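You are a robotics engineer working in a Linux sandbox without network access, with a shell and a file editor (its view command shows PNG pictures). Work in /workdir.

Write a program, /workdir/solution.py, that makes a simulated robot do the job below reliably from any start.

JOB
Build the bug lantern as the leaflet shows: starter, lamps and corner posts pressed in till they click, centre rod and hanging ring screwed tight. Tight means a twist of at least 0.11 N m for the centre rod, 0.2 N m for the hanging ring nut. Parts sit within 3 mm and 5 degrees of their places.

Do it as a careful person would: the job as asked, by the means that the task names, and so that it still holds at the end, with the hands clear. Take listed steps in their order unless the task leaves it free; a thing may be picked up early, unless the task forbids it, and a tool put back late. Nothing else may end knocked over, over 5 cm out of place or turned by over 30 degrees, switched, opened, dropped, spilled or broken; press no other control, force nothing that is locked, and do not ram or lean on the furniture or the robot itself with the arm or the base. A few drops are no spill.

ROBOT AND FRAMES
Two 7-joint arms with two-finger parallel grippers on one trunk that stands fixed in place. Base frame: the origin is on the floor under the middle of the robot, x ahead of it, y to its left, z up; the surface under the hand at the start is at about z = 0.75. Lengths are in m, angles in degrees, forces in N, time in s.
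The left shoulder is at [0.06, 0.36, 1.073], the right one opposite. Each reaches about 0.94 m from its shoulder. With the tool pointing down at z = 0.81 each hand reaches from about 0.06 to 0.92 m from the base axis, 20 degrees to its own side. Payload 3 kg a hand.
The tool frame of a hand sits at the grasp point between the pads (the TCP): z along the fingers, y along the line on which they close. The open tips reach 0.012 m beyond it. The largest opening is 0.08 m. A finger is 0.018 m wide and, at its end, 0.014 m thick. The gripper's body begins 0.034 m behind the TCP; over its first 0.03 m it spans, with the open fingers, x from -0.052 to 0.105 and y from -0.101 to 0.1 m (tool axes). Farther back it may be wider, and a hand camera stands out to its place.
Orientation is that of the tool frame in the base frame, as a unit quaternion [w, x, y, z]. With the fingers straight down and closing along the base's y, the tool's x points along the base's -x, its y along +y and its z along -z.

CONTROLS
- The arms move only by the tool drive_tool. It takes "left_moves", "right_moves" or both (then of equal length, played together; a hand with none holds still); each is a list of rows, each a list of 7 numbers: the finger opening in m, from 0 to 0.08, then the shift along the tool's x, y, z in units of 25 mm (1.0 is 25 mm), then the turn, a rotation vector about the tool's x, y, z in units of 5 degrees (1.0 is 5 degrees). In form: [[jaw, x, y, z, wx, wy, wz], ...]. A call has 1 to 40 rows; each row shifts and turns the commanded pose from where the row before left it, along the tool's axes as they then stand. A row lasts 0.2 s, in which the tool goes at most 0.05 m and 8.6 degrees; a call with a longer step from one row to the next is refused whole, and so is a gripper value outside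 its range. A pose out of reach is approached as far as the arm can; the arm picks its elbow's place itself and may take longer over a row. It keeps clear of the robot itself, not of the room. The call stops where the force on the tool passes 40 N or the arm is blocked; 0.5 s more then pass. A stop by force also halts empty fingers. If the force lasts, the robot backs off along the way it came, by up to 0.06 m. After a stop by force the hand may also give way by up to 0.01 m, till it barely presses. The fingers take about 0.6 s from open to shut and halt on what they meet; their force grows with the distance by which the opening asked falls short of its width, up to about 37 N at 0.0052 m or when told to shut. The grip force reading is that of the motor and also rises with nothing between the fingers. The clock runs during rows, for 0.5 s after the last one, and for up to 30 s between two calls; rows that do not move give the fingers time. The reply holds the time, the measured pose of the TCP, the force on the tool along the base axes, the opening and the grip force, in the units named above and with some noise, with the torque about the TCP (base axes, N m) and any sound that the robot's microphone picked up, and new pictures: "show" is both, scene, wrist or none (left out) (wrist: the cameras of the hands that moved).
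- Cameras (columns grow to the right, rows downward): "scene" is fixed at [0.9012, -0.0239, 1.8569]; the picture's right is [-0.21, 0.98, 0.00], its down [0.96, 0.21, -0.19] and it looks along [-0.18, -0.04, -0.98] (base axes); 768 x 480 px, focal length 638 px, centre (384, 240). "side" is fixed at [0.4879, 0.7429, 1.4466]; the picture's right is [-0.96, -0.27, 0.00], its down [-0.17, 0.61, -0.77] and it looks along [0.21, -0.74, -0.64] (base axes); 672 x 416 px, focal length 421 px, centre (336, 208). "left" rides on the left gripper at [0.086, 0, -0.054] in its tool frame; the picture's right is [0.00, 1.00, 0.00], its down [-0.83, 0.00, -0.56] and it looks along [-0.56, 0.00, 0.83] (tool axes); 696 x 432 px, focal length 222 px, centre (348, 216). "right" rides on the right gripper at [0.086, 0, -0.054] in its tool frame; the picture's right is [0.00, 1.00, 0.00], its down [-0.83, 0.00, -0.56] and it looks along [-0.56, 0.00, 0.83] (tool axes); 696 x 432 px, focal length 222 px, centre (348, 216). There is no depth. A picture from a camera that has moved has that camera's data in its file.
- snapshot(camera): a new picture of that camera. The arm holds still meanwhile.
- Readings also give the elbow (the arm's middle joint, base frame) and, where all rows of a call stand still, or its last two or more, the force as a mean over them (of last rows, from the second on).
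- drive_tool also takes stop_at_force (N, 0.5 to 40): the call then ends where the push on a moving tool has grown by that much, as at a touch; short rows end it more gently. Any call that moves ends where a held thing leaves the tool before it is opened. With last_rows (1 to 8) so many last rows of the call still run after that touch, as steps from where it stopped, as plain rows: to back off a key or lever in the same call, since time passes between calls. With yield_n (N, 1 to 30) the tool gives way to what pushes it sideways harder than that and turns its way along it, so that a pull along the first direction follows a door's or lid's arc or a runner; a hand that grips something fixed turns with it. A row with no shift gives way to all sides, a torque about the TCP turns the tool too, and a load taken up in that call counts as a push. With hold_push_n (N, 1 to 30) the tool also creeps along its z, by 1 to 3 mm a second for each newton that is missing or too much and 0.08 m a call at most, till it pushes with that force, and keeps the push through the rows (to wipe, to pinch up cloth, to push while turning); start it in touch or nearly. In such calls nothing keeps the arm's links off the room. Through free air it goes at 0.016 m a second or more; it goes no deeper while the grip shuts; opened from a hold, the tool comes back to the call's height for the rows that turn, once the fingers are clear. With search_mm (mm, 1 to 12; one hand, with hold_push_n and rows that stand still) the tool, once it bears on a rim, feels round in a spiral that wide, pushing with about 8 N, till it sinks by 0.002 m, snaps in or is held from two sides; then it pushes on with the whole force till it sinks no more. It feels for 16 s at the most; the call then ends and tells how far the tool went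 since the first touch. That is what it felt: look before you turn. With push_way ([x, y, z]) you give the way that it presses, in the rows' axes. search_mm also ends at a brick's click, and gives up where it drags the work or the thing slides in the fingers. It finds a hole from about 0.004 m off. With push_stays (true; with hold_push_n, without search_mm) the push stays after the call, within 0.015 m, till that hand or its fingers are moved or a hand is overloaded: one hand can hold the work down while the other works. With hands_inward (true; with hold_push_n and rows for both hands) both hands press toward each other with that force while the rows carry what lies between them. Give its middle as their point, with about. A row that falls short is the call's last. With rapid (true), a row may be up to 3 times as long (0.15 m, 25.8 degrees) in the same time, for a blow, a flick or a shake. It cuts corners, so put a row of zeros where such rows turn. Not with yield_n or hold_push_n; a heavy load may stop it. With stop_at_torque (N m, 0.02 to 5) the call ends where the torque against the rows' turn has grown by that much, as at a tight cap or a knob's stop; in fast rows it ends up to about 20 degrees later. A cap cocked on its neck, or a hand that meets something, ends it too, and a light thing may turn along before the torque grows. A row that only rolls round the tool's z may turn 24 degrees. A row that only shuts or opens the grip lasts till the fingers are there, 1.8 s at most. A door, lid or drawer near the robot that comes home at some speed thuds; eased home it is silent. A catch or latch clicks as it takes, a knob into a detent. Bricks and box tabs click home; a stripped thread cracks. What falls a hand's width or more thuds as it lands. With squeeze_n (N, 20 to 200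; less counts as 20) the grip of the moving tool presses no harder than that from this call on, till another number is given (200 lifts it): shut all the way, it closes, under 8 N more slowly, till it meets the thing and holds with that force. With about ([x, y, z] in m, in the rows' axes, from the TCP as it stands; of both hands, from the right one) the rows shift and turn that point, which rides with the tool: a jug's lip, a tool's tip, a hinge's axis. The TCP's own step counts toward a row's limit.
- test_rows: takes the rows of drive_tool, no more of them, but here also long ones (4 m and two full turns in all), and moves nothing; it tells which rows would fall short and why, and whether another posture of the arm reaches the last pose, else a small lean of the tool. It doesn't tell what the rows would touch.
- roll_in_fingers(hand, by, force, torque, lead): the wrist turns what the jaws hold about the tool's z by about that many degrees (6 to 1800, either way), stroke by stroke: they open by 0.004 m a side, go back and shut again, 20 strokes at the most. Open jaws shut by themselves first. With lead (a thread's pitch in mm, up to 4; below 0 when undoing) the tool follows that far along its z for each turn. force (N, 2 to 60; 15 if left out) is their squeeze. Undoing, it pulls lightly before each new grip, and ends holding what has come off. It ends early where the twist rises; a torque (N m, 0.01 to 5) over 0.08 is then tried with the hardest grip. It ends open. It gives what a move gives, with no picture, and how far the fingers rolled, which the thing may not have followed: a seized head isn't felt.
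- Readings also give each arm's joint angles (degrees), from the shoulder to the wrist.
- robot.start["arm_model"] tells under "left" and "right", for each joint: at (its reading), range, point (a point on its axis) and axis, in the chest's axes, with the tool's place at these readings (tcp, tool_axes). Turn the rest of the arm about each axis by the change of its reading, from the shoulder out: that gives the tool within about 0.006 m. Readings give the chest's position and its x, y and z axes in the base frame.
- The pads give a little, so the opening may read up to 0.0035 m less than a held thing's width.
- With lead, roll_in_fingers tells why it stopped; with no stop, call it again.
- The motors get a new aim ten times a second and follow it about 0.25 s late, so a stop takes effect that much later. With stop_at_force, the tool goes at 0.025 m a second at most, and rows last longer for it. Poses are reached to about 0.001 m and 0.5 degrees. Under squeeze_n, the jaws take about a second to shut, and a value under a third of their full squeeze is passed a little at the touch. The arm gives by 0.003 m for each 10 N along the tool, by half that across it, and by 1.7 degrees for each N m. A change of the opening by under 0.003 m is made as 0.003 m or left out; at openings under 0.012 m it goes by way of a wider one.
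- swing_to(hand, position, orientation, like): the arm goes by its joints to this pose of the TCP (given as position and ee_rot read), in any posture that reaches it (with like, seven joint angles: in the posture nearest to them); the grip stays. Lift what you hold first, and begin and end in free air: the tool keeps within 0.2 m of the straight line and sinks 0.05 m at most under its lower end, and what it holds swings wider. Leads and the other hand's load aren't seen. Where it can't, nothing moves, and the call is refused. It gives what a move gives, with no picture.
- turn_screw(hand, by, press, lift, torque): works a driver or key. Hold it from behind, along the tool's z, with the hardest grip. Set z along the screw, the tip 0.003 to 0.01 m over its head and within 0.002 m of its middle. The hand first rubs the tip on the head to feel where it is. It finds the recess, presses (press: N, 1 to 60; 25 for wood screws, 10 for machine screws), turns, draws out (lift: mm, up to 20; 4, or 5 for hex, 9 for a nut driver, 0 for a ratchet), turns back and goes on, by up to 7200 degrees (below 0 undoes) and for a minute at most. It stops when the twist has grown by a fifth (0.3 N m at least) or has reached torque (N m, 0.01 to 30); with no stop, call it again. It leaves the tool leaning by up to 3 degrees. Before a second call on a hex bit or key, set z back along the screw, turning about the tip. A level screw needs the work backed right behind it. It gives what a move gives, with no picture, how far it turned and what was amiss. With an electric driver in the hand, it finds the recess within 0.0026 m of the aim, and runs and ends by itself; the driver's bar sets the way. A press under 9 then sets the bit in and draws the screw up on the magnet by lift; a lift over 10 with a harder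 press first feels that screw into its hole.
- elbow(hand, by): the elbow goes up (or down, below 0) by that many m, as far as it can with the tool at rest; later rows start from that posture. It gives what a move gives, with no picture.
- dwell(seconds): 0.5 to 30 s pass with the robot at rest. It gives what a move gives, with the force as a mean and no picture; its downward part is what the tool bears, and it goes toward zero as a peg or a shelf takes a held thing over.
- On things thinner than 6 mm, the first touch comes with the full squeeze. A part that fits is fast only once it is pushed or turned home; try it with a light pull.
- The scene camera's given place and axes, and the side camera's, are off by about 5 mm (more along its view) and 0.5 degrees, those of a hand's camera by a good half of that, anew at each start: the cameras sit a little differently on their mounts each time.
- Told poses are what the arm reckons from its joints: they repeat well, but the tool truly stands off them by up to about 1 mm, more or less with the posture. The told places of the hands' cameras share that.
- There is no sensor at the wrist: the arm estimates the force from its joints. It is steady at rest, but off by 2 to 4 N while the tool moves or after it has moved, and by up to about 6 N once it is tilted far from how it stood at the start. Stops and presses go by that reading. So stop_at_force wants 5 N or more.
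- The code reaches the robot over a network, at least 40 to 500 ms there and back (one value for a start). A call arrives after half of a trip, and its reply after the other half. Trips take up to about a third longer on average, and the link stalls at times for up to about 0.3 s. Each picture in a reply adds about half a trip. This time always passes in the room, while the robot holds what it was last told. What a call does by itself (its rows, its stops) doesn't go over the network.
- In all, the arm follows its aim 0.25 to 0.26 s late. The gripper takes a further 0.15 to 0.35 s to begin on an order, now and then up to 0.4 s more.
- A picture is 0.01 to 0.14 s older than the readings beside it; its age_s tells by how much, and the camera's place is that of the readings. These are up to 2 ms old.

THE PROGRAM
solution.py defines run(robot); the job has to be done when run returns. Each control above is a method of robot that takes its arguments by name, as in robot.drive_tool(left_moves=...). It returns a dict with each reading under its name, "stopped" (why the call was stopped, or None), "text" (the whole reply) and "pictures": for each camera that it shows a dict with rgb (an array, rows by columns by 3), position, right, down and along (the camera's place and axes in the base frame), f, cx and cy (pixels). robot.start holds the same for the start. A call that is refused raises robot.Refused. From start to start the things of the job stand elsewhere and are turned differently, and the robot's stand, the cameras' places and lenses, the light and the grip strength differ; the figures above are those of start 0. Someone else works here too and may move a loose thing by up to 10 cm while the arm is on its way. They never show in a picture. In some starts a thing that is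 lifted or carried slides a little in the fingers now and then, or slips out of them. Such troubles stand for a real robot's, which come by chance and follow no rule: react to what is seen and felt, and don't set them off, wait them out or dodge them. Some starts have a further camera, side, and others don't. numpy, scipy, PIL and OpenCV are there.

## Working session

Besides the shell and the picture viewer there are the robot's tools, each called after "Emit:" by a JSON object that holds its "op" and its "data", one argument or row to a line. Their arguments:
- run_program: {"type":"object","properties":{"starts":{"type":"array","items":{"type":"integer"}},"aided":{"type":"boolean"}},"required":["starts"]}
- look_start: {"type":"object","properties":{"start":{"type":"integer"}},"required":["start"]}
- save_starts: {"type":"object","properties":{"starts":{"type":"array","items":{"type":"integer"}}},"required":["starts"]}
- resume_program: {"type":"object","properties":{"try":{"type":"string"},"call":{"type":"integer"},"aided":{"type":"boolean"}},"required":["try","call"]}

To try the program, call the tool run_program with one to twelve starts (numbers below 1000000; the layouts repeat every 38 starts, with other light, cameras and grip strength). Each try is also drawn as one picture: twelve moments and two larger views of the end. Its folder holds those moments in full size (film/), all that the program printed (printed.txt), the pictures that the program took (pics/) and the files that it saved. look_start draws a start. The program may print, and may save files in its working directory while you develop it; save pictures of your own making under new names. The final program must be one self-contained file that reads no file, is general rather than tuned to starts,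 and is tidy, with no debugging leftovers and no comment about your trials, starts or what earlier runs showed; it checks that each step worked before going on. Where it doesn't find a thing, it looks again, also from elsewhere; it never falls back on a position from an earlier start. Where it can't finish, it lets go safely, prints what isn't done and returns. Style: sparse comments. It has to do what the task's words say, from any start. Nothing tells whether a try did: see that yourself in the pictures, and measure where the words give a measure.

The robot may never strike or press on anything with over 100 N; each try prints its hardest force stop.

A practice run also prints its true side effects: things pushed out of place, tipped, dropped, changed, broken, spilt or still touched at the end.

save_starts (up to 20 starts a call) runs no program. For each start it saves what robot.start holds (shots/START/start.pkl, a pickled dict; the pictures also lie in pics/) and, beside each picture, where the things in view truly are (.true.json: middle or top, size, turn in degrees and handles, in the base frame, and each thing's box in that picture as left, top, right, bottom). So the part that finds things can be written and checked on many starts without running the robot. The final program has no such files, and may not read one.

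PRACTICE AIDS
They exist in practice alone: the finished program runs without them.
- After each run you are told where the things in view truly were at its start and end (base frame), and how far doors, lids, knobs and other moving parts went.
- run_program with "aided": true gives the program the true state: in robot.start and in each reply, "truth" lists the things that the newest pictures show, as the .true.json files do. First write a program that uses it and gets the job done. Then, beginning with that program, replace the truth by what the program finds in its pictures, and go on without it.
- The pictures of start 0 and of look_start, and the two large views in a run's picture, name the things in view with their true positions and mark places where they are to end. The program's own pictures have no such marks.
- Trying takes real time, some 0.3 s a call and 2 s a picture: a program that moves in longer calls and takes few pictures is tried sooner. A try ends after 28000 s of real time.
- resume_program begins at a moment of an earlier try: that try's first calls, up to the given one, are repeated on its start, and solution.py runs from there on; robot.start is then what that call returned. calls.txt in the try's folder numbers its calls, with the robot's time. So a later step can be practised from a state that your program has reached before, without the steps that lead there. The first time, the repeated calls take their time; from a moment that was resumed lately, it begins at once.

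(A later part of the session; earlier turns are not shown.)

```bash
cd /workdir; cat src/e_plan.py
```

```text
# ---------------------------------------------------------------- planning

HANDOVER_COST = 7.0
STROKE = 180.0
DOWN = turn(Y, 180)


@dataclass(eq=False)
class Thing:
    """Its place is in the frame of its holder (a hand or another thing) if it has one; None while it is lost."""
    kind: Kind
    place: np.ndarray = None
    holder: object = None
    done: bool = False

    @property
    def pose(self):
        return self.place if self.holder is None else self.holder.pose @ self.place

    @property
    def known(self):
        return self.place is not None and (not isinstance(self.holder, Thing) or self.holder.known)

    def put(self, pose, holder=None):
        self.holder, self.place = holder, pose if holder is None else inv(holder.pose) @ pose


@dataclass(eq=False)
class Grip:
    """tool is the tool's pose in the part's frame; skew is how far the closing jaws will turn the part."""
    tool: np.ndarray
    spot: Spot
    cost: float
    skew: float = 0.0

    @property
    def opening(self):
        skew = np.radians(abs(self.skew))
        return min(80.0, self.spot.width / np.cos(skew) + 18 * np.tan(skew) + 12)


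@dataclass(eq=False)
class Placing:
    """seat is the part's pose in the base's frame; the hand lets go when the part is `early` mm above it."""
    seat: np.ndarray
    early: float
    cost: float


@functools.cache
def hand_volume(gap):
    """The boxes of the fingers and those of the rest of the hand."""
    fingers = np.array(FINGER_BOXES) + [0, 0, gap / 2, gap / 2, 0, 0]
    return np.vstack([fingers, fingers[:, [0, 1, 3, 2, 4, 5]] * [1, 1, -1, -1, 1, 1]]), np.array(HAND_BOXES) + [-2, 2] * 3


def room(points, tool, gap, most=12.0):
    """How far the hand at this pose stays from the points, up to `most`."""
    local = tool[:3, :3].T.astype(np.float32) @ points.T - (tool[:3, 3] @ tool[:3, :3]).astype(np.float32)[:, None]
    local = local[:, (local[2] < 11 + most) & (abs(local[0]) < 116 + most) & (abs(local[1]) < 106 + most)]
    fingers, body = hand_volume(round(gap))
    for boxes, p in ((fingers, local[:, abs(local[0]) < 10 + most]), (body, local[:, local[2] < most - 32])):
        x, y, z = (np.maximum(boxes[:, 2 * k, None] - p[k], p[k] - boxes[:, 2 * k + 1, None]) for k in range(3))
        most = np.maximum(np.maximum(x, y), z).min(initial=most)
    return float(most)


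def headroom(tool, gap):
    """The heights of the fingers and of the rest of the hand above the table."""
    return [(boxes.reshape(-1, 3, 2) * tool[2, :3, None]).min(2).sum(1).min() + tool[2, 3] - TABLE for boxes in hand_volume(round(gap))]


def skin_of(bodies):
    return np.vstack([apply(T, shape.skin) for shape, T in bodies] or [np.zeros(3)]).astype(np.float32)


def pointing(target, way, lean):
    """A pose at the target whose camera and wrist lie toward the horizontal direction `way`."""
    return shift(target) @ turn(Z, np.degrees(np.arctan2(way[1], way[0]))) @ turn(Y, lean) @ turn(X, 180)


def all_grips(kind, pose=UP):
    level = np.cross(Z, pose[:3, 2]) @ pose[:3, :3]
    levelled = turn(Z, np.degrees(np.arctan2(level[1], level[0])) if np.linalg.norm(level) > 0.3 else 0)
    leans = [turn(Y, lean) @ turn(X, 180) for lean in range(-180, 180, 15)]
    return [Grip(shift(spot.x, 0, spot.z) @ (levelled if spot.spins is ROUND else UP) @ spin @ lean, spot, spot.cost)
            for spot in kind.spots for spin in spot.spins for lean in leans]


class Planner:
    def __init__(self, hands, things):
        self.hands, self.things, self.base = hands, things, things[0]
        self.failed = []

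    def other(self, hand):
        return self.hands[hand is self.hands[0]]

    def bodies(self, *without):
        return [(t.kind.shape, t.pose) for t in self.things if t.known and t not in without and t.holder not in without]

    def has_failed(self, hand, pose):
        return any(h is hand and sum(apart(T, pose)) < 10 for h, T in self.failed)

    def strain(self, hand, tools, gaps, points, stroke=0.0):
        """How awkward each pose is for the hand, coming down from above; infinite where it cannot be done."""
        leans = angle_between(tools[:, :3, 2], -Z)
        costs, upright = np.full(len(tools), np.inf), np.flatnonzero(leans < 55)
        if not len(upright):
            return costs
        keys = np.c_[tools[upright].reshape(-1, 16), gaps[upright]].round(2) + 0.0
        _, first, back = np.unique(keys, axis=0, return_index=True, return_inverse=True)
        poses, gaps = tools[upright[first]], gaps[upright[first]]
        joints, miss = hand.arm.solve(poses)
        end, balls = joints[:, 6] - hand.side * stroke, hand.arm.knuckles(joints)
        links = np.minimum(cKDTree(points).query(balls, distance_upper_bound=LINK + 30)[0], balls[..., 2] - TABLE).min(1) - LINK
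        margin = np.minimum(joints - hand.arm.low, hand.arm.high - joints)
        found = np.maximum(0, [15, 15, 15, 22, 15, 15, 15] - margin).sum(1) / 7 + abs(joints[:, 6] - hand.joints[6]) / 500
        found[(miss > 1) | (links < 0) | (end < hand.arm.low[6]) | (end > hand.arm.high[6])] = np.inf
        near = points[np.linalg.norm(points[:, :2] - poses[:, :2, 3].mean(0), axis=1) < 330]
        for i in np.flatnonzero(found < np.inf):
            fingers, body = headroom(poses[i], gaps[i])
            free = 0.0 if fingers < 1 or self.has_failed(hand, poses[i]) else min(body, 12.0)
            for height in (0, 14, 40):
                free = room(near, above(poses[i], height), gaps[i], free) if free > 0.5 else free
            found[i] += 6 / (free + 0.5) + 12 / (links[i] + 4) if free > 0.5 else np.inf
        costs[upright] = found[back.ravel()] + leans[upright] / 30
        return costs

    def picks(self, hand, part, skews=(0,)):
        """The grips with which the hand can take the part from where it rests, easiest first."""
        pose, grips = part.pose, []
        floor = apply(pose, part.kind.shape.skin)[:, 2].min() - TABLE
        for grip in all_grips(part.kind, pose):
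            tool = pose @ grip.tool
            if tool[2, 2] < -0.6 and abs(tool[2, 1]) < 0.14:
                finger = headroom(tool, grip.opening)[0]
                lift = max(0, floor + 2.2 - finger)
                for extra, skew in itertools.product((0, 4) if finger < floor + 8 else (0,), skews):
                    if lift + extra < 14:
                        raised = spun(above(tool, lift + extra), tool[:3, 3], Z, skew)
                        grips.append(Grip(inv(pose) @ raised, grip.spot, grip.cost + extra / 3 + abs(skew) / 12, skew))
        return self.ranked(hand, grips, part)

    def ranked(self, hand, grips, part):
        if not grips:
            return []
        costs = self.strain(hand, part.pose @ np.array([g.tool for g in grips]), np.array([g.opening for g in grips]),
                            skin_of(self.bodies()))
        return sorted((replace(g, cost=g.cost + c) for g, c in zip(grips, costs) if c < np.inf), key=lambda g: g.cost)

    def placings(self, hand, part, grips, seats=None):
        """For each grip, the easiest way to set the part into a free seat, or None."""
        kind, base = part.kind, self.base.pose
        taken = [t.place[:3, 3] for t in self.things if t.done]
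        seats = seats or [seat @ S for seat in kind.seats for S in kind.turns
                          if all(np.linalg.norm(seat[:3, 3] - p) > 12 for p in taken)]
        ways = list(itertools.product(seats, (0, 7, 12, 16) if kind.name == 'wire grid' else (0,)))
        tools = np.array([above(base @ seat, early) for seat, early in ways]) @ np.array([g.tool for g in grips])[:, None]
        gaps = np.repeat([g.spot.width + 10 for g in grips], len(ways))
        if kind.fastening == 'screw':
            tools[[g.spot is not kind.spots[0] or g.tool[2, 2] > -0.975 for g in grips]] = np.eye(4)
        costs = self.strain(hand, tools.reshape(-1, 4, 4), gaps, skin_of(self.bodies(part)),
                            STROKE * (kind.fastening == 'screw')).reshape(len(grips), -1)
        costs += [early / 5 + (base[0, 3] + 70 - (base @ seat)[0, 3]) / 100 for seat, early in ways]
        return [Placing(*ways[row.argmin()], row.min()) if row.min() < np.inf else None for row in costs]

    def takings(self, hand, part):
        """The grips with which the hand could take the part from the other hand, costed by what follows."""
        own = part.kind.shape.skin.astype(np.float32)
        grips = [g for g in all_grips(part.kind) if room(own, g.tool, g.opening) > 2.5]
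        return sorted((replace(g, cost=g.cost + (p.cost if p else 2 * HANDOVER_COST))
                       for g, p in zip(grips, self.placings(hand, part, grips))), key=lambda g: g.cost)

    @staticmethod
    def partners(held, takings):
        """The best of those takings that keep the two hands apart."""
        giver, found = skin_of([(BODY, held.tool)] + finger_bodies(held.tool, held.opening))[::2], []
        for grip in takings:
            if found and grip.cost > min(g.cost for g in found) - 1:
                break
            if angle_between(grip.tool[:3, 2], held.tool[:3, 2]) > 70 and apart(grip.tool, held.tool)[0] > 24:
                free = room(giver, grip.tool, grip.opening, 30)
                if free > 6 and room(giver, grip.tool @ shift(0, 0, -30), grip.opening) > 6:
                    found.append(replace(grip, cost=grip.cost + 60 / free))
        return sorted(found, key=lambda g: g.cost)

    def choose_pick(self, part):
        """The hand and grip that lead to the seat most easily, straight or by way of the other hand."""
        takings = functools.cache(self.takings)
        for skews in ((0,), (-45, -30, -15, 15, 30, 45)):
            picks, ways = {hand: self.picks(hand, part, skews) for hand in self.hands}, []
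            for hand, grips in picks.items():
                if part is self.base:
                    ways += [(g.cost, hand, g) for g in grips]
                elif grips and not skews[0]:
                    ways += [(g.cost + p.cost, hand, g) for g, p in zip(grips, self.placings(hand, part, grips)) if p]
            for hand, grips in picks.items():
                for grip in grips[:30]:
                    if grip.cost + HANDOVER_COST + 3 < min([way[0] for way in ways], default=np.inf):
                        partners = self.partners(grip, takings(self.other(hand), part))
                        ways += [(grip.cost + HANDOVER_COST + g.cost, hand, grip) for g in partners]
            if ways:
                return min(ways, key=lambda way: way[0])[1:]
        raise Setback(f'there is no way to take the {part.kind.name}')

    def meetings(self, giver, held):
        """Ways to pass the held part on, as the part's pose and the taker's grip, easiest first."""
        taker, found = self.other(giver), []
        points = skin_of(self.bodies(giver.part))
        for grip in self.partners(held, self.takings(taker, giver.part))[:6]:
            a, b = held.tool[:3, 2], grip.tool[:3, 2]
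            across, ahead = unit(a - b) * taker.side, unit(a + b + 0.01 * held.tool[:3, 0])
            ahead = unit(ahead - across * (ahead @ across))
            own = frame((held.tool[:3, 3] + grip.tool[:3, 3]) / 2, ahead, across, np.cross(ahead, across))
            poses = np.array([shift(self.base.pose[0, 3], y, z) @ turn(Z, yaw) @ turn(X, roll) @ turn(Y, pitch) @ inv(own)
                              for y, z, yaw, roll, pitch in itertools.product(
                                  (-60, 60), (TABLE + 270, TABLE + 330), (-20, 0, 20), (-20, 0, 20), (10, 35, 60, 85))])
            costs, balls = np.full(len(poses), grip.cost), []
            for hand, g in ((giver, held), (taker, grip)):
                joints, miss = hand.arm.solve(poses @ g.tool)
                margin = np.minimum(joints - hand.arm.low, hand.arm.high - joints)
                costs += np.where(miss < 1, np.maximum(0, 30 - margin).sum(1) / 10 + abs(joints[:, 4]) / 60, np.inf)
                balls.append(hand.arm.knuckles(joints))
            between = np.linalg.norm(balls[0][:, :, None] - balls[1][:, None], axis=3).min((1, 2))
            costs += np.where(between > 2 * LINK + 40, 600 / between + (poses[:, 2, 3] - TABLE) / 150, np.inf)
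            for i in np.argsort(costs)[:6]:
                if costs[i] < np.inf and all(room(points, poses[i] @ g.tool, 40, 30) >= 30 for g in (held, grip)):
                    found += [] if self.has_failed(taker, poses[i] @ grip.tool) else [(costs[i], poses[i], grip)]
                    break
        return [f[1:] for f in sorted(found, key=lambda f: f[0])]

    def arm_room(self, hand, poses, joints, stance=None):
        """How far the hand and its arm stay from the other one, as that stands or at the given pose and joint angles."""
        other = self.other(hand)
        pose, angles = stance or (other.pose, other.joints)
        load = [(other.part.kind.shape, other.part.pose)] if other.part else []
        points = skin_of([(BODY, pose)] + finger_bodies(pose, other.gap) + load)[::4]
        mine, theirs = hand.arm.knuckles(joints).reshape(-1, 3), other.arm.knuckles(angles[None])[0]
        hand_to_arm = min(room(theirs.astype(np.float32), T, 80, 100 + LINK) for T in poses) - LINK
        arm_to_arm = np.linalg.norm(mine[:, None] - theirs, axis=2).min() - 2 * LINK
        return min(hand_to_arm, arm_to_arm, cKDTree(points).query(mine)[0].min() - LINK,
                   *[room(points, T, 80, 100) for T in poses])

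    def route(self, hand, goal, berth=35.0):
        """Poses that lead up, across and down to the goal, clear of everything; None if there are none."""
        points = skin_of(self.bodies(*[h.part for h in self.hands if h.part]))
        tree, load = cKDTree(points), apply(hand.part.place, hand.part.kind.shape.skin[::3]) if hand.part else np.zeros((1, 3))
        for level in max(hand.pose[2, 3], goal[2, 3]) + np.arange(0, 260, 25):
            a, b = (above(T, level - T[2, 3]) for T in (hand.pose, goal))
            first, last = hand.arm.solve(a[None], hand.joints), hand.arm.solve(b[None])
            steps = np.linspace(0, 1, 60)[:, None]
            joints = first[0] + steps * (last[0] - first[0])
            poses = hand.arm.forward(joints)[0]
            ends = [untwist(inv(P) @ T) * (miss < 8) for P, T, miss in ((poses[0], a, first[1]), (poses[-1], b, last[1]))]
            poses = np.array([P @ twist(ends[0] + s * (ends[1] - ends[0])) for P, s in zip(poses, steps)])
            length = np.r_[0, np.cumsum([max(np.divide(apart(*pair), (44, 8))) for pair in zip(poses, poses[1:])])]
            keep = np.searchsorted(length, np.linspace(0, length[-1], int(1.25 * length[-1]) + 2) - 1e-9)
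            poses, joints = poses[keep], joints[keep]
            if (tree.query(np.vstack([apply(T, load) for T in poses]), distance_upper_bound=30)[0].min() > 22
                    and tree.query(hand.arm.knuckles(joints), distance_upper_bound=LINK + 30)[0].min() > LINK + 15
                    and all(room(points, T, 80, 20) >= 20 for T in poses)):
                joints = np.vstack([joints, hand.arm.solve(goal[None], joints[-1])[0]])
                return [*poses, goal] if self.arm_room(hand, [*poses[1:], goal], joints[1:]) > berth else None
        return None
```

```bash
cd /workdir; cat src/f_job.py src/z_dev.py
```

```text
# ---------------------------------------------------------------- the job

STEPS = {'centre rod': 1, 'starter': 1, 'lamp': 2, 'wire grid': 2, 'corner post': 4, 'guard panel': 4, 'roof': 1,
         'hanging ring': 1}
AREA = (560, 1000, -600, 640)
LOOKOUTS = ((650, 280), (800, 330), (730, 90))
MISSES = [(0, 0), (0, 0), (1.5, 0), (-1.5, 0), (0, 1.5), (0, -1.5)]
CREDIT = 0.45


class Job(Planner):
    def __init__(self, robot):
        names = ['base', 'rack', 'tray', 'leaflet'] + [name for name, count in STEPS.items() for _ in range(count)]
        super().__init__([Hand(robot, 'left'), Hand(robot, 'right')], [Thing(KINDS[name]) for name in names])
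        self.robot, self.parts = robot, self.things[4:]
        self.rack, self.tray, self.leaflet = self.things[1:4]
        for name, slots in {**RACK_SLOTS, 'centre rod': [ROD_SLOT]}.items():
            for part, slot in zip(self.all(name), slots):
                part.holder, part.place = self.rack if name in RACK_SLOTS else self.tray, slot
        self.wholes = {}

    def all(self, name):
        return [part for part in self.parts if part.kind.name == name]

    # ------------------------------------------------------------ seeing

    def whole(self, thing):
        """The thing's kind, with whatever stands in it as part of its shape."""
        contents = tuple(part for part in self.parts if part.holder is thing)
        if contents and self.wholes.get(thing, (None,))[0] != contents:
            shape = joined([(thing.kind.shape, UP)] + [(part.kind.shape, part.place) for part in contents])
            self.wholes[thing] = contents, replace(thing.kind, shape=shape)
        return self.wholes[thing][1] if contents else thing.kind

    def look(self, hand):
        view = hand.look()
        view.blockers += self.other(hand).bodies()
        log_view(self, hand, view)  # dev
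        return view

    def grounded(self, thing, pose):
        """The pose set down flat on the table or in the tray beneath it, if it is nearly so."""
        shape = thing.kind.shape
        middle = apply(pose, shape.middle)
        for rest in thing.kind.rests:
            up = pose[:3, :3] @ rest[2, :3]
            if up[2] > 0.99:
                pose = spun(pose, middle, unit(np.cross(up, Z)), angle_between(up, Z))
        in_tray = thing in self.parts and any((abs(apply(inv(t.pose), middle)[:2]) < [124, 164]).all()
                                              for t in (self.rack, self.tray) if t.place is not None)
        drop = apply(pose, shape.skin)[:, 2].min() - TABLE - 4 * in_tray
        return above(pose, -drop * (drop < 5))

    def refit(self, thing, views, side, yaw):
        """Corrects the pose of a resting thing from the pictures. Returns how well it shows there."""
        kind, others = self.whole(thing), self.bodies(thing)
        pose, credit = settle(kind, thing.pose, views, others, (side, 0.3, 0.1, yaw))
        log_fit(self, thing, pose, credit)  # dev
        if credit > CREDIT:
            thing.put(pose, thing.holder)
        return credit

    def seek(self, thing, views, region=AREA):
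        kind, others = self.whole(thing), self.bodies(thing)
        rivals = [self.rack] if thing is self.tray else self.all(kind.name)
        pose, credit = search(kind, views, region, others, [t.pose for t in rivals if t is not thing and t.known])
        if pose is not None and thing is self.base:
            pose, credit = max((settle(kind, pose @ S, views, others, (1, 0.5, 0.1, 0.5)) for S in HALVES), key=lambda f: f[1])
        log_fit(self, thing, pose, credit, 'seek')  # dev
        if credit > CREDIT:
            thing.put(self.grounded(thing, pose))
            self.refit(thing, views, 1.5, 100 / kind.shape.radius)
        return credit > CREDIT

    def look_from(self, hand, x, y, height=240):
        shoulder = hand.arm.points[0][:2]
        reach = np.array([x, y]) - shoulder
        hand.jaw = hand.jaw if hand.part else 80
        self.travel(hand, pointing([*(shoulder + reach * min(1, 750 / np.linalg.norm(reach))), TABLE + height], -X, 0))
        return self.look(hand)

    def look_round(self, offset=0.0):
        middle = self.base.pose[1, 3] if self.base.known else 0.0
        views = []
        for hand in self.hands:
            views += [self.look_from(hand, x + offset, middle + hand.side * (y + offset)) for x, y in LOOKOUTS]
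            self.park(hand)
        return views

    def survey(self):
        first = [View(self.robot.start['pictures'][hand.name], hand.camera, hand.gap) for hand in self.hands]
        for view in first:
            calibrate([view])
        self.seek(self.base, first)
        views = self.look_round() + first
        if not self.seek(self.base, views):
            self.find(self.base)
        for hand in self.hands:
            calibrate([view for view in views if view.source is hand.camera], self.base.pose)
        self.refit(self.base, views, 2, 1)
        log_mounts(self)  # dev
        for thing in (self.rack, self.tray):
            if not self.seek(thing, views):
                self.find(thing)
        self.seek(self.leaflet, views, (self.base.pose[0, 3] + 150, 1150, -300, 400))
        for name in ('roof', 'lamp', 'starter', 'hanging ring'):
            for part in self.all(name):
                self.seek(part, views)

    def find(self, thing, near=None):
        """Looks for a thing round its last place, and then all over the table."""
        thing.place, thing.holder = None, None
        if near is not None:
            x, y = near[:2, 3]
            hand = self.hands[int(y < (self.base.pose[1, 3] if self.base.known else 0))]
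            views = [self.look_from(hand, x + dx, y + dy) for dx, dy in ((-40, -70), (30, 70))]
            if self.seek(thing, views, (x - 140, x + 140, y - 140, y + 140)):
                return
        for offset in (-30, 30):
            if self.seek(thing, self.look_round(offset)):
                return
        raise Setback(f'the {thing.kind.name} is nowhere to be seen')

    def confirm(self, thing, views):
        """Makes sure that a thing is still where it was seen, and finds it if it is not."""
        if thing.holder:
            seen = self.refit(thing.holder, views, 3, 1) > CREDIT
        else:
            seen = any(self.refit(thing, views, side, 60 * side / thing.kind.shape.radius) > CREDIT for side in (3, 8))
        if not seen:
            self.find(thing.holder or thing, (thing.holder or thing).pose)
            raise Setback(f'the {thing.kind.name} had moved')

    def sight(self, hand, views, loose=False):
        """Measures how the part lies in the fingers."""
        part = hand.part
        shape, others = part.kind.shape, self.bodies(part)
        fits = [fit(shape, part.pose, views, others, sigma, hand.pose)[:2]
                for sigma in ([1.2, 0.4, 1.2, 0.6, 1.2, 0.6], [4, 0.7, 6, 1, 7, 1]) + ([4, 2, 4, 8, 6, 10],) * loose]
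        log_sight(self, hand, fits)  # dev
        pose, quality = max(((T, quality - 0.05 * k) for k, (T, quality) in enumerate(fits)), key=lambda f: f[1])
        if quality > 0.2:
            part.put(pose, hand)
        hand.grip = replace(hand.grip, tool=inv(part.place))

    # ------------------------------------------------------------ moving

    def travel(self, hand, goal, berth=35.0):
        path = self.route(hand, goal, berth)
        if path is None:
            self.park(self.other(hand))
            path = self.route(hand, goal, berth)
        if path is None:
            raise Setback(f'the {hand.name} hand has no free way')
        hand.move(*path, still=2)
        if apart(hand.pose, goal)[0] > 6:
            hand.swing(goal)

    def park(self, hand):
        path = self.route(hand, pointing([560, hand.side * 380, TABLE + 290], -X, 0), 0.0)
        if path:
            hand.move(*path)

    def watcher(self, worker, goal):
        """Brings the other hand's camera to where it sees the lantern from the side. Returns that hand, or None."""
        hand = self.other(worker)
        ways = [apply(turn(Z, -hand.side * angle), -X) for angle in (60, 85, 35)]
        stands = [pointing(self.base.pose[:3, 3] + r * way + 200 * Z, way, 30) for r in (230, 290) for way in ways]
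        work = worker.arm.solve(goal[None], worker.joints)[0]
        for stand in sorted(stands, key=lambda T: apart(T, hand.pose)[0] > 25):
            joints, miss = hand.arm.solve(stand[None])
            if miss[0] < 1 and self.arm_room(worker, [goal], work, (stand, joints[0])) > 35:
                if apart(stand, hand.pose)[0] < 25:
                    return hand
                path = self.route(hand, stand)
                if path:
                    hand.jaw = 80
                    hand.move(*path, still=2)
                    return hand
        self.park(hand)
        return None

    # ------------------------------------------------------------ taking

    def close_on(self, hand, part, grip):
        goal = part.pose @ grip.tool
        hand.open(0)
        if not max(1.2, grip.spot.width - 4) < hand.gap < grip.spot.width + 4 + abs(grip.skew) / 2:
            note('bad gap', hand.gap)  # dev
            hand.open(grip.opening + 6)
            hand.move(hand.pose @ shift(0, 0, -50))
            raise Setback(f'the jaws missed the {part.kind.name}')
        error = twist(untwist(inv(hand.pose) @ goal) * [1, 0, 1, 0, 1, 0])
        part.place, part.holder = error @ inv(spun(goal, goal[:3, 3], Z, -grip.skew)) @ part.pose, hand
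        hand.part, hand.grip = part, replace(grip, tool=inv(part.place))

    def pick(self, part):
        hand, grip = self.choose_pick(part)
        log_pick(self, hand, part, grip)  # dev
        over = above(part.pose @ grip.tool, 55)
        hand.jaw = 80 if room(skin_of(self.bodies()), over, 80) > 8 else grip.opening
        self.travel(hand, over)
        self.confirm(part, [self.look(hand)])
        goal = part.pose @ grip.tool
        if not self.ranked(hand, [grip], part):
            raise Setback(f'the {part.kind.name} lies otherwise than it seemed to')
        if hand.falls_short([above(goal, 45), goal]):
            self.failed.append((hand, goal))
            raise Setback(f'the {part.kind.name} is out of reach')
        hand.open(grip.opening)
        hand.move(above(goal, 45))
        if self.lower(hand, goal, 0, 2.5, 8) > 2.5:
            self.failed.append((hand, goal))
            hand.move(above(hand.pose, 50))
            raise Setback(f'the fingers met something over the {part.kind.name}')
        self.close_on(hand, part, grip)
        return hand

    def let_go(self, hand, holder=None):
        hand.part.put(hand.part.pose, holder)
        hand.part = None
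        hand.open(max(hand.gap + 10, 12))

    def hand_over(self, giver):
        part, taker = giver.part, self.other(giver)
        giver.move(above(giver.pose, 50), still=2)
        self.sight(giver, [self.look(giver)], loose=bool(giver.grip.skew))
        for pose, grip in self.meetings(giver, giver.grip):
            break
        else:
            raise Setback(f'there is no way to pass the {part.kind.name} on')
        log_meeting(self, giver, pose, grip)  # dev
        taker.jaw = 80
        self.travel(taker, pose @ grip.tool @ shift(0, 0, -130))
        self.travel(giver, pose @ giver.grip.tool, 10.0)
        try:
            taker.move(part.pose @ grip.tool @ shift(0, 0, -60), still=2)
            self.sight(giver, [self.look(taker), self.look(giver)], loose=bool(giver.grip.skew))
            goal = part.pose @ grip.tool
            path = [goal @ shift(0, 0, -d) for d in (45, 0)]
            if room(skin_of(giver.bodies()), goal, grip.opening) < 3 or taker.falls_short(path):
                self.failed.append((taker, pose @ grip.tool))
                raise Setback('the hands would meet')
            taker.open(grip.opening + 6)
            taker.move(path[0])
            taker.move(goal, stop_at_force=8)
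            if apart(taker.pose, goal)[0] > 3:
                raise Setback('the hands did not come together')
            self.close_on(taker, part, grip)
            giver.part = None
            giver.open(giver.gap + 16)
        finally:
            for hand in sorted(self.hands, key=lambda h: h.part is not None):
                hand.move(hand.pose @ shift(0, 0, -80))

    # ------------------------------------------------------------ fitting

    def lower(self, hand, goal, beyond, slack, force=6):
        """Comes down to the goal or until something bears. Returns how far above the goal it ended."""
        for _ in range(4):
            before = hand.pose[2, 3]
            stopped = hand.move(above(goal, -beyond), stop_at_force=force)
            if not stopped or hand.pose[2, 3] - goal[2, 3] < slack or before - hand.pose[2, 3] < 1:
                break
        return hand.pose[2, 3] - goal[2, 3]

    def align_views(self, views):
        """Measures the lantern in the first view, and shifts the other views so that they agree on it."""
        self.confirm(self.base, views[:1])
        kind, pose = self.whole(self.base), self.base.pose
        for view in views[1:]:
            seen, credit = settle(kind, pose, [view], self.bodies(self.base), (1.5, 0.5, 0.1, 0.5))
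            note('  watcher', untwist(inv(pose) @ seen), round(credit, 2))  # dev
            if credit > CREDIT:
                view.tool = pose @ inv(seen) @ view.tool

    def line_up(self, hand, watcher, placing):
        """Brings the held part just over its seat. Returns the tool's pose for letting go."""
        part = hand.part
        for _ in range(3):
            views = [self.look(h) for h in (hand, watcher) if h]
            self.align_views(views)
            self.sight(hand, views)
            goal = above(self.base.pose @ placing.seat, placing.early) @ inv(part.place)
            if not self.placings(hand, part, [hand.grip], [placing.seat])[0]:
                raise Setback(f'the {part.kind.name} has shifted in the fingers')
            sideways, angle = np.linalg.norm((goal - hand.pose)[:2, 3]), apart(goal, hand.pose)[1]
            note('  line up', (goal - hand.pose)[:3, 3], round(angle, 1))  # dev
            hand.move(above(goal, part.kind.depth + 8 - placing.early), still=2)
            if sideways < 2.5 and angle < 2:
                break
        return goal

    def press(self, hand):
        """Pushes the part down until it clicks."""
        start, idle, pushed = hand.pose[2, 3], hand.force[2], 0.0
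        while 'snap' not in hand.heard and hand.force[2] - idle < 33 and pushed < 45:
            hand.move(above(hand.pose, -3), stride=1.6)
            pushed += 3
        clicked = 'snap' in hand.heard
        hand.move(above(hand.pose, pushed - (start - hand.pose[2, 3])))
        return clicked

    def screw(self, hand, seat):
        part = hand.part
        centre = (self.base.pose @ seat)[:3, 3]
        grip = min((g for g in all_grips(part.kind) if g.spot is part.kind.spots[0]), key=lambda g: apart(g.tool, hand.grip.tool)[1])
        start = above(self.base.pose @ seat, (part.pose[2, 3] - centre[2])) @ grip.tool
        hand.move(*[above(spun(hand.pose, centre, Z, -a), -a / STROKE) for a in np.arange(7.5, STROKE + 1, 7.5)])
        screw_trial(self, hand, part, start, grip)  # dev

    def insert(self, hand, placing):
        part, kind = hand.part, hand.part.kind
        goal = self.base.pose @ placing.seat @ inv(part.place)
        log_placing(self, hand, placing)  # dev
        self.travel(hand, above(goal, kind.depth + 20))
        watcher = self.watcher(hand, goal)
        slack = 5 if kind.fastening == 'press' else 2.7
        for miss in MISSES:
            goal = shift(*miss, 0) @ self.line_up(hand, watcher, placing)
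            short = self.lower(hand, goal, 0 if placing.early else 3, slack)
            note('  lowered', round(short, 1))  # dev
            if short < slack:
                break
            hand.move(above(goal, max(short, kind.depth) + 8), still=2)
        else:
            raise Setback(f'the {kind.name} does not go in')
        if kind.fastening == 'press' and not self.press(hand):
            note('NO CLICK')  # dev
        if kind.fastening == 'screw':
            self.screw(hand, placing.seat)
        self.let_go(hand, self.base)
        part.place, part.done = above(placing.seat, -6 * (kind.name == 'centre rod')), True
        hand.move(above(hand.pose, 45), still=2)
        log_result(self, hand, watcher, part)  # dev

    def draw_in_base(self):
        """Slides the base to the near end of the gap between the trays, where both hands reach all of it."""
        middle = (self.rack.pose[:3, 3] + self.tray.pose[:3, 3]) / 2
        pose = self.base.pose
        goal = shift(middle[0] - 55, middle[1], pose[2, 3]) @ turn(Z, 90 * round(yaw_of(pose) / 90))
        if np.linalg.norm((goal - pose)[:2, 3]) < 20:
            return
        hand = self.pick(self.base)
        end = goal @ inv(self.base.place)
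        try:
            hand.move(shift((hand.pose - end)[0, 3], 0, 0) @ end, end, stride=12)
        finally:
            self.let_go(hand)
            self.base.put(self.grounded(self.base, self.base.pose))
            hand.move(above(hand.pose, 60), still=2)
        self.confirm(self.base, [self.look(hand)])

    def install(self, part):
        if not part.known:
            self.find(part)
        hand = part.holder if part.holder in self.hands else self.pick(part)
        placing = None if hand.grip.skew else self.placings(hand, part, [hand.grip])[0]
        if placing:
            self.insert(hand, placing)
        else:
            self.hand_over(hand)

    def take_stock(self):
        """After a setback: gives up what has left the fingers and lifts the hands."""
        for hand in self.hands:
            hand.drive([], 2)
            part = hand.part
            if part and hand.gap < 1.2:
                pose, hand.part = part.pose, None
                part.put(pose)
                hand.open(30)
                self.find(part, pose)

    def persist(self, step, done, tries=8):
        for _ in range(tries):
            try:
                if self.shaken:
                    self.take_stock()
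                    self.shaken = False
                step()
                if done():
                    return
            except (Setback, self.robot.Refused) as setback:
                note(f'SETBACK: {setback}')  # dev
                self.shaken = True
        raise Setback('too many setbacks')

    def build(self):
        self.shaken = False
        self.persist(self.survey, lambda: True, 2)
        self.persist(self.draw_in_base, lambda: True, 4)
        for part in self.parts:
            self.persist(lambda: self.install(part), lambda: part.done)
        for hand in self.hands:
            self.park(hand)


def run(robot):
    Job(robot).build()


# ================================================================ development hooks
import pickle, time, traceback, sys, os
np.set_printoptions(precision=1, suppress=True, linewidth=220)
LOG, DUMP, W0, SPY = None, None, time.time(), None
TRUE_NAMES = {'base': 'bug lantern base', 'roof': 'lantern roof', 'starter': 'lamp starter', 'lamp': 'violet lamp'}


def note(*a):
    print('%5.0f %5.0f %4.0f' % (time.time() - W0, SPY.t if SPY else 0, time.process_time()), *a, file=LOG, flush=True)


def brief(T):
    return '%s z%s yaw %.1f' % (T[:3, 3], (T[:3, 2] * 100).round().astype(int), yaw_of(T))


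def versus(kind, pose):
    if pose is None or not SPY:
        return ''
    mid = apply(pose, kind.shape.middle)
    ts = [t for t in SPY.truth or [] if t['name'] == TRUE_NAMES.get(kind.name, kind.name)]
    if not ts:
        return ''
    t = min(ts, key=lambda t: np.linalg.norm(1000 * np.array(t['centre']) - mid))
    return 'ERR %s tilt %.1f/%s yaw %.1f/%s' % (mid - 1000 * np.array(t['centre']), angle_between(pose[:3, 2], Z), t['tilt'], yaw_of(pose), t['yaw'])


def log_view(job, hand, view):
    if DUMP:
        pic = dict(SPY.picture)
        pic['rgb'] = cv2.imencode('.png', pic['rgb'])[1].tobytes()
        state = [(t.kind.name, t.pose if t.known else None, getattr(t.holder, 'name', None) or (t.holder.kind.name if t.holder else None)) for t in job.things]
        pickle.dump(dict(pic=pic, hand=hand.name, gap=hand.gap, mount=hand.camera.mount, wood=hand.camera.wood, state=state, truth=SPY.truth, t=SPY.t,
                         other=(job.other(hand).pose, job.other(hand).gap)), DUMP)
        DUMP.flush()
    SPY.views += 1
    note('  view', SPY.views - 1, hand.name)


def log_fit(job, thing, pose, credit, tag='refit'):
    note(' ', tag, thing.kind.name, '%.2f' % credit, '' if pose is None else brief(pose), versus(thing.kind, pose))


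def log_mounts(job):
    for h in job.hands:
        note('mount', h.name, untwist(inv(MOUNT) @ h.camera.mount).round(2).tolist())


def log_sight(job, hand, fits):
    for T, q in fits:
        note('  sight %.2f' % q, untwist(inv(hand.pose) @ T @ inv(hand.part.place)), versus(hand.part.kind, T))


def grip_text(g):
    return 'spot(%g,%g,w%g) at %s along %s x %s skew %g cost %.1f' % (g.spot.x, g.spot.z, g.spot.width, g.tool[:3, 3], (100 * g.tool[:3, 2]).round(), (100 * g.tool[:3, 0]).round(), g.skew, g.cost)


def log_pick(job, hand, part, grip):
    T = part.pose @ grip.tool
    note('PICK', part.kind.name, hand.name, grip_text(grip), 'lean %.0f' % angle_between(T[:3, 2], -Z), hand.arm.solve(T[None])[0][0].round())


def log_meeting(job, giver, pose, grip):
    note('MEET', giver.part.kind.name, giver.name, brief(pose), grip_text(grip), 'room %.0f' % room(skin_of([(BODY, giver.grip.tool)] + finger_bodies(giver.grip.tool, giver.gap)), grip.tool, grip.opening, 60))


def log_placing(job, hand, p):
    T = above(job.base.pose @ p.seat, p.early) @ inv(hand.part.place)
    note('PLACE', hand.part.kind.name, hand.name, p.seat[:3, 3], 'early', p.early, 'cost %.1f' % p.cost, 'lean %.0f' % angle_between(T[:3, 2], -Z),
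         'room %.1f' % room(skin_of(job.bodies(hand.part)), T, hand.grip.spot.width + 10), hand.arm.solve(T[None])[0][0].round())


def log_result(job, hand, watcher, part):
    views = [job.look(h) for h in (hand, watcher) if h]
    T, q, _ = fit(part.kind.shape, part.pose, views, job.bodies(part), [1.5, 1.5, 3, 2, 2, 2])
    note('DONE', part.kind.name, 'q %.2f' % q, untwist(inv(part.pose) @ T), versus(part.kind, part.pose))


class Spy:
    def __init__(s, robot):
        s.robot, s.start, s.Refused, s.t, s.truth, s.views, s.n = robot, robot.start, robot.Refused, 0, robot.start.get('truth'), 0, 0

    def __getattr__(s, name):
        def call(**k):
            s.n += 1
            try:
                r = getattr(s.robot, name)(**k)
            except s.Refused as e:
                note('    REFUSED', name, e)
                raise
            s.truth, s.t = r.get('truth', s.truth), r.get('time_s', s.t)
            if name == 'snapshot':
                s.picture = r['pictures'][k['camera']]
            elif name == 'test_rows':
                note('    #%d test' % s.n, r['text'][:200])
            else:
                h = k.get('hand') or ('left' if 'left_moves' in k else 'right')
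                opts = {a: b for a, b in k.items() if not a.endswith('moves') and a not in ('hand', 'position', 'orientation', 'like')}
                extra = {a: b for a, b in r.items() if a in ('heard', 'fingers rolled', 'strokes', 'stops so far', h + '_mean force') or (name == 'roll_in_fingers' and not a.startswith(('left', 'right', 'chest', 'tr', 'te', 'pi', 'ti')))}
                note('    #%d' % s.n, h[0], name[:5], len(k.get(h + '_moves', [])), opts or '', 1000 * np.array(r[h + '_position']), 'q', np.array(r[h + '_joint angles']).round().astype(int),
                     'F', r[h + '_wrist_force'], 'T', r[h + '_torque'], 'gap %.1f/%.0f' % (1000 * r[h + '_finger_gap'], r[h + '_grasp_force']), (r['stopped'] or '')[:130], extra or '')
            return r
        return call


def roll(angle):
    n = int(np.ceil(abs(angle) / 23))
    return [np.r_[0, 0, 0, 0, 0, angle / n]] * n


def screw_trial(job, hand, part, start, grip):
    rod = part.kind.name == 'centre rod'

    def regrip(k):
        hand.open(14 if rod else 44)
        end = hand.pose
        hand.drive(roll(-STROKE))
        hand.move(above(start, -min(0.5 * k, 6 if rod else 4)))
        hand.open(0)

    def probe():
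        SPY.dwell(seconds=1)
        hand.open(14)
        SPY.dwell(seconds=1)
        hand.open(0)

    def state():
        views = [job.look(h) for h in job.hands]
        T, q, _ = fit(part.kind.shape, part.pose, views, job.bodies(part), [1, 1, 3, 1, 1, 5])
        note('  SCREW height %.1f q %.2f' % (T[2, 3] - TABLE, q), versus(part.kind, T))

    stops = 0
    for k in range(1, 16 if rod else 14):
        regrip(k)
        left = STROKE
        while left > 8 and stops < 4:
            before = hand.pose
            stopped = hand.drive(roll(left), stop_at_torque=0.15 if rod else 0.25) if k > (7 if rod else 0) else hand.drive(roll(left))
            turned = apart(before, hand.pose)[1]
            left -= turned
            note('  STROKE', k, 'turned %.1f' % turned, stopped)
            if not stopped:
                break
            probe()
            stops = stops + 1 if turned < 30 else 1
        if k % 2 or stops >= 4:
            state()
        if stops >= 4:
            break
    hand.open(14)
    hand.read(SPY.roll_in_fingers(hand=hand.name, by=180, force=60, torque=0.15 if rod else 0.26, lead=1))
    note(hand.stopped)
    state()
    hand.jaw = hand.gap


def dev_run(robot, only=None, files=True):
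    global LOG, DUMP, SPY
    if files:
        LOG, DUMP = open('log.txt', 'w'), open('views.pkl', 'wb')
    SPY = Spy(robot)
    job = Job(SPY)
    if only:
        persist = job.persist
        install = job.install
        job.install = lambda part: install(part) if only(job, part) else setattr(part, 'skipped', True) or (_ for _ in ()).throw(StopIteration)
        def skipping(step, done, tries=8):
            try:
                persist(step, done, tries)
            except StopIteration:
                pass
            except Setback as e:
                note('GAVE UP', e)
                if any(h.part for h in job.hands):
                    raise
        job.persist = skipping
    try:
        job.build()
        note('FINISHED')
    except Exception:
        note('CRASH', traceback.format_exc())
    return job


def run(robot):
    dev_run(robot)
```

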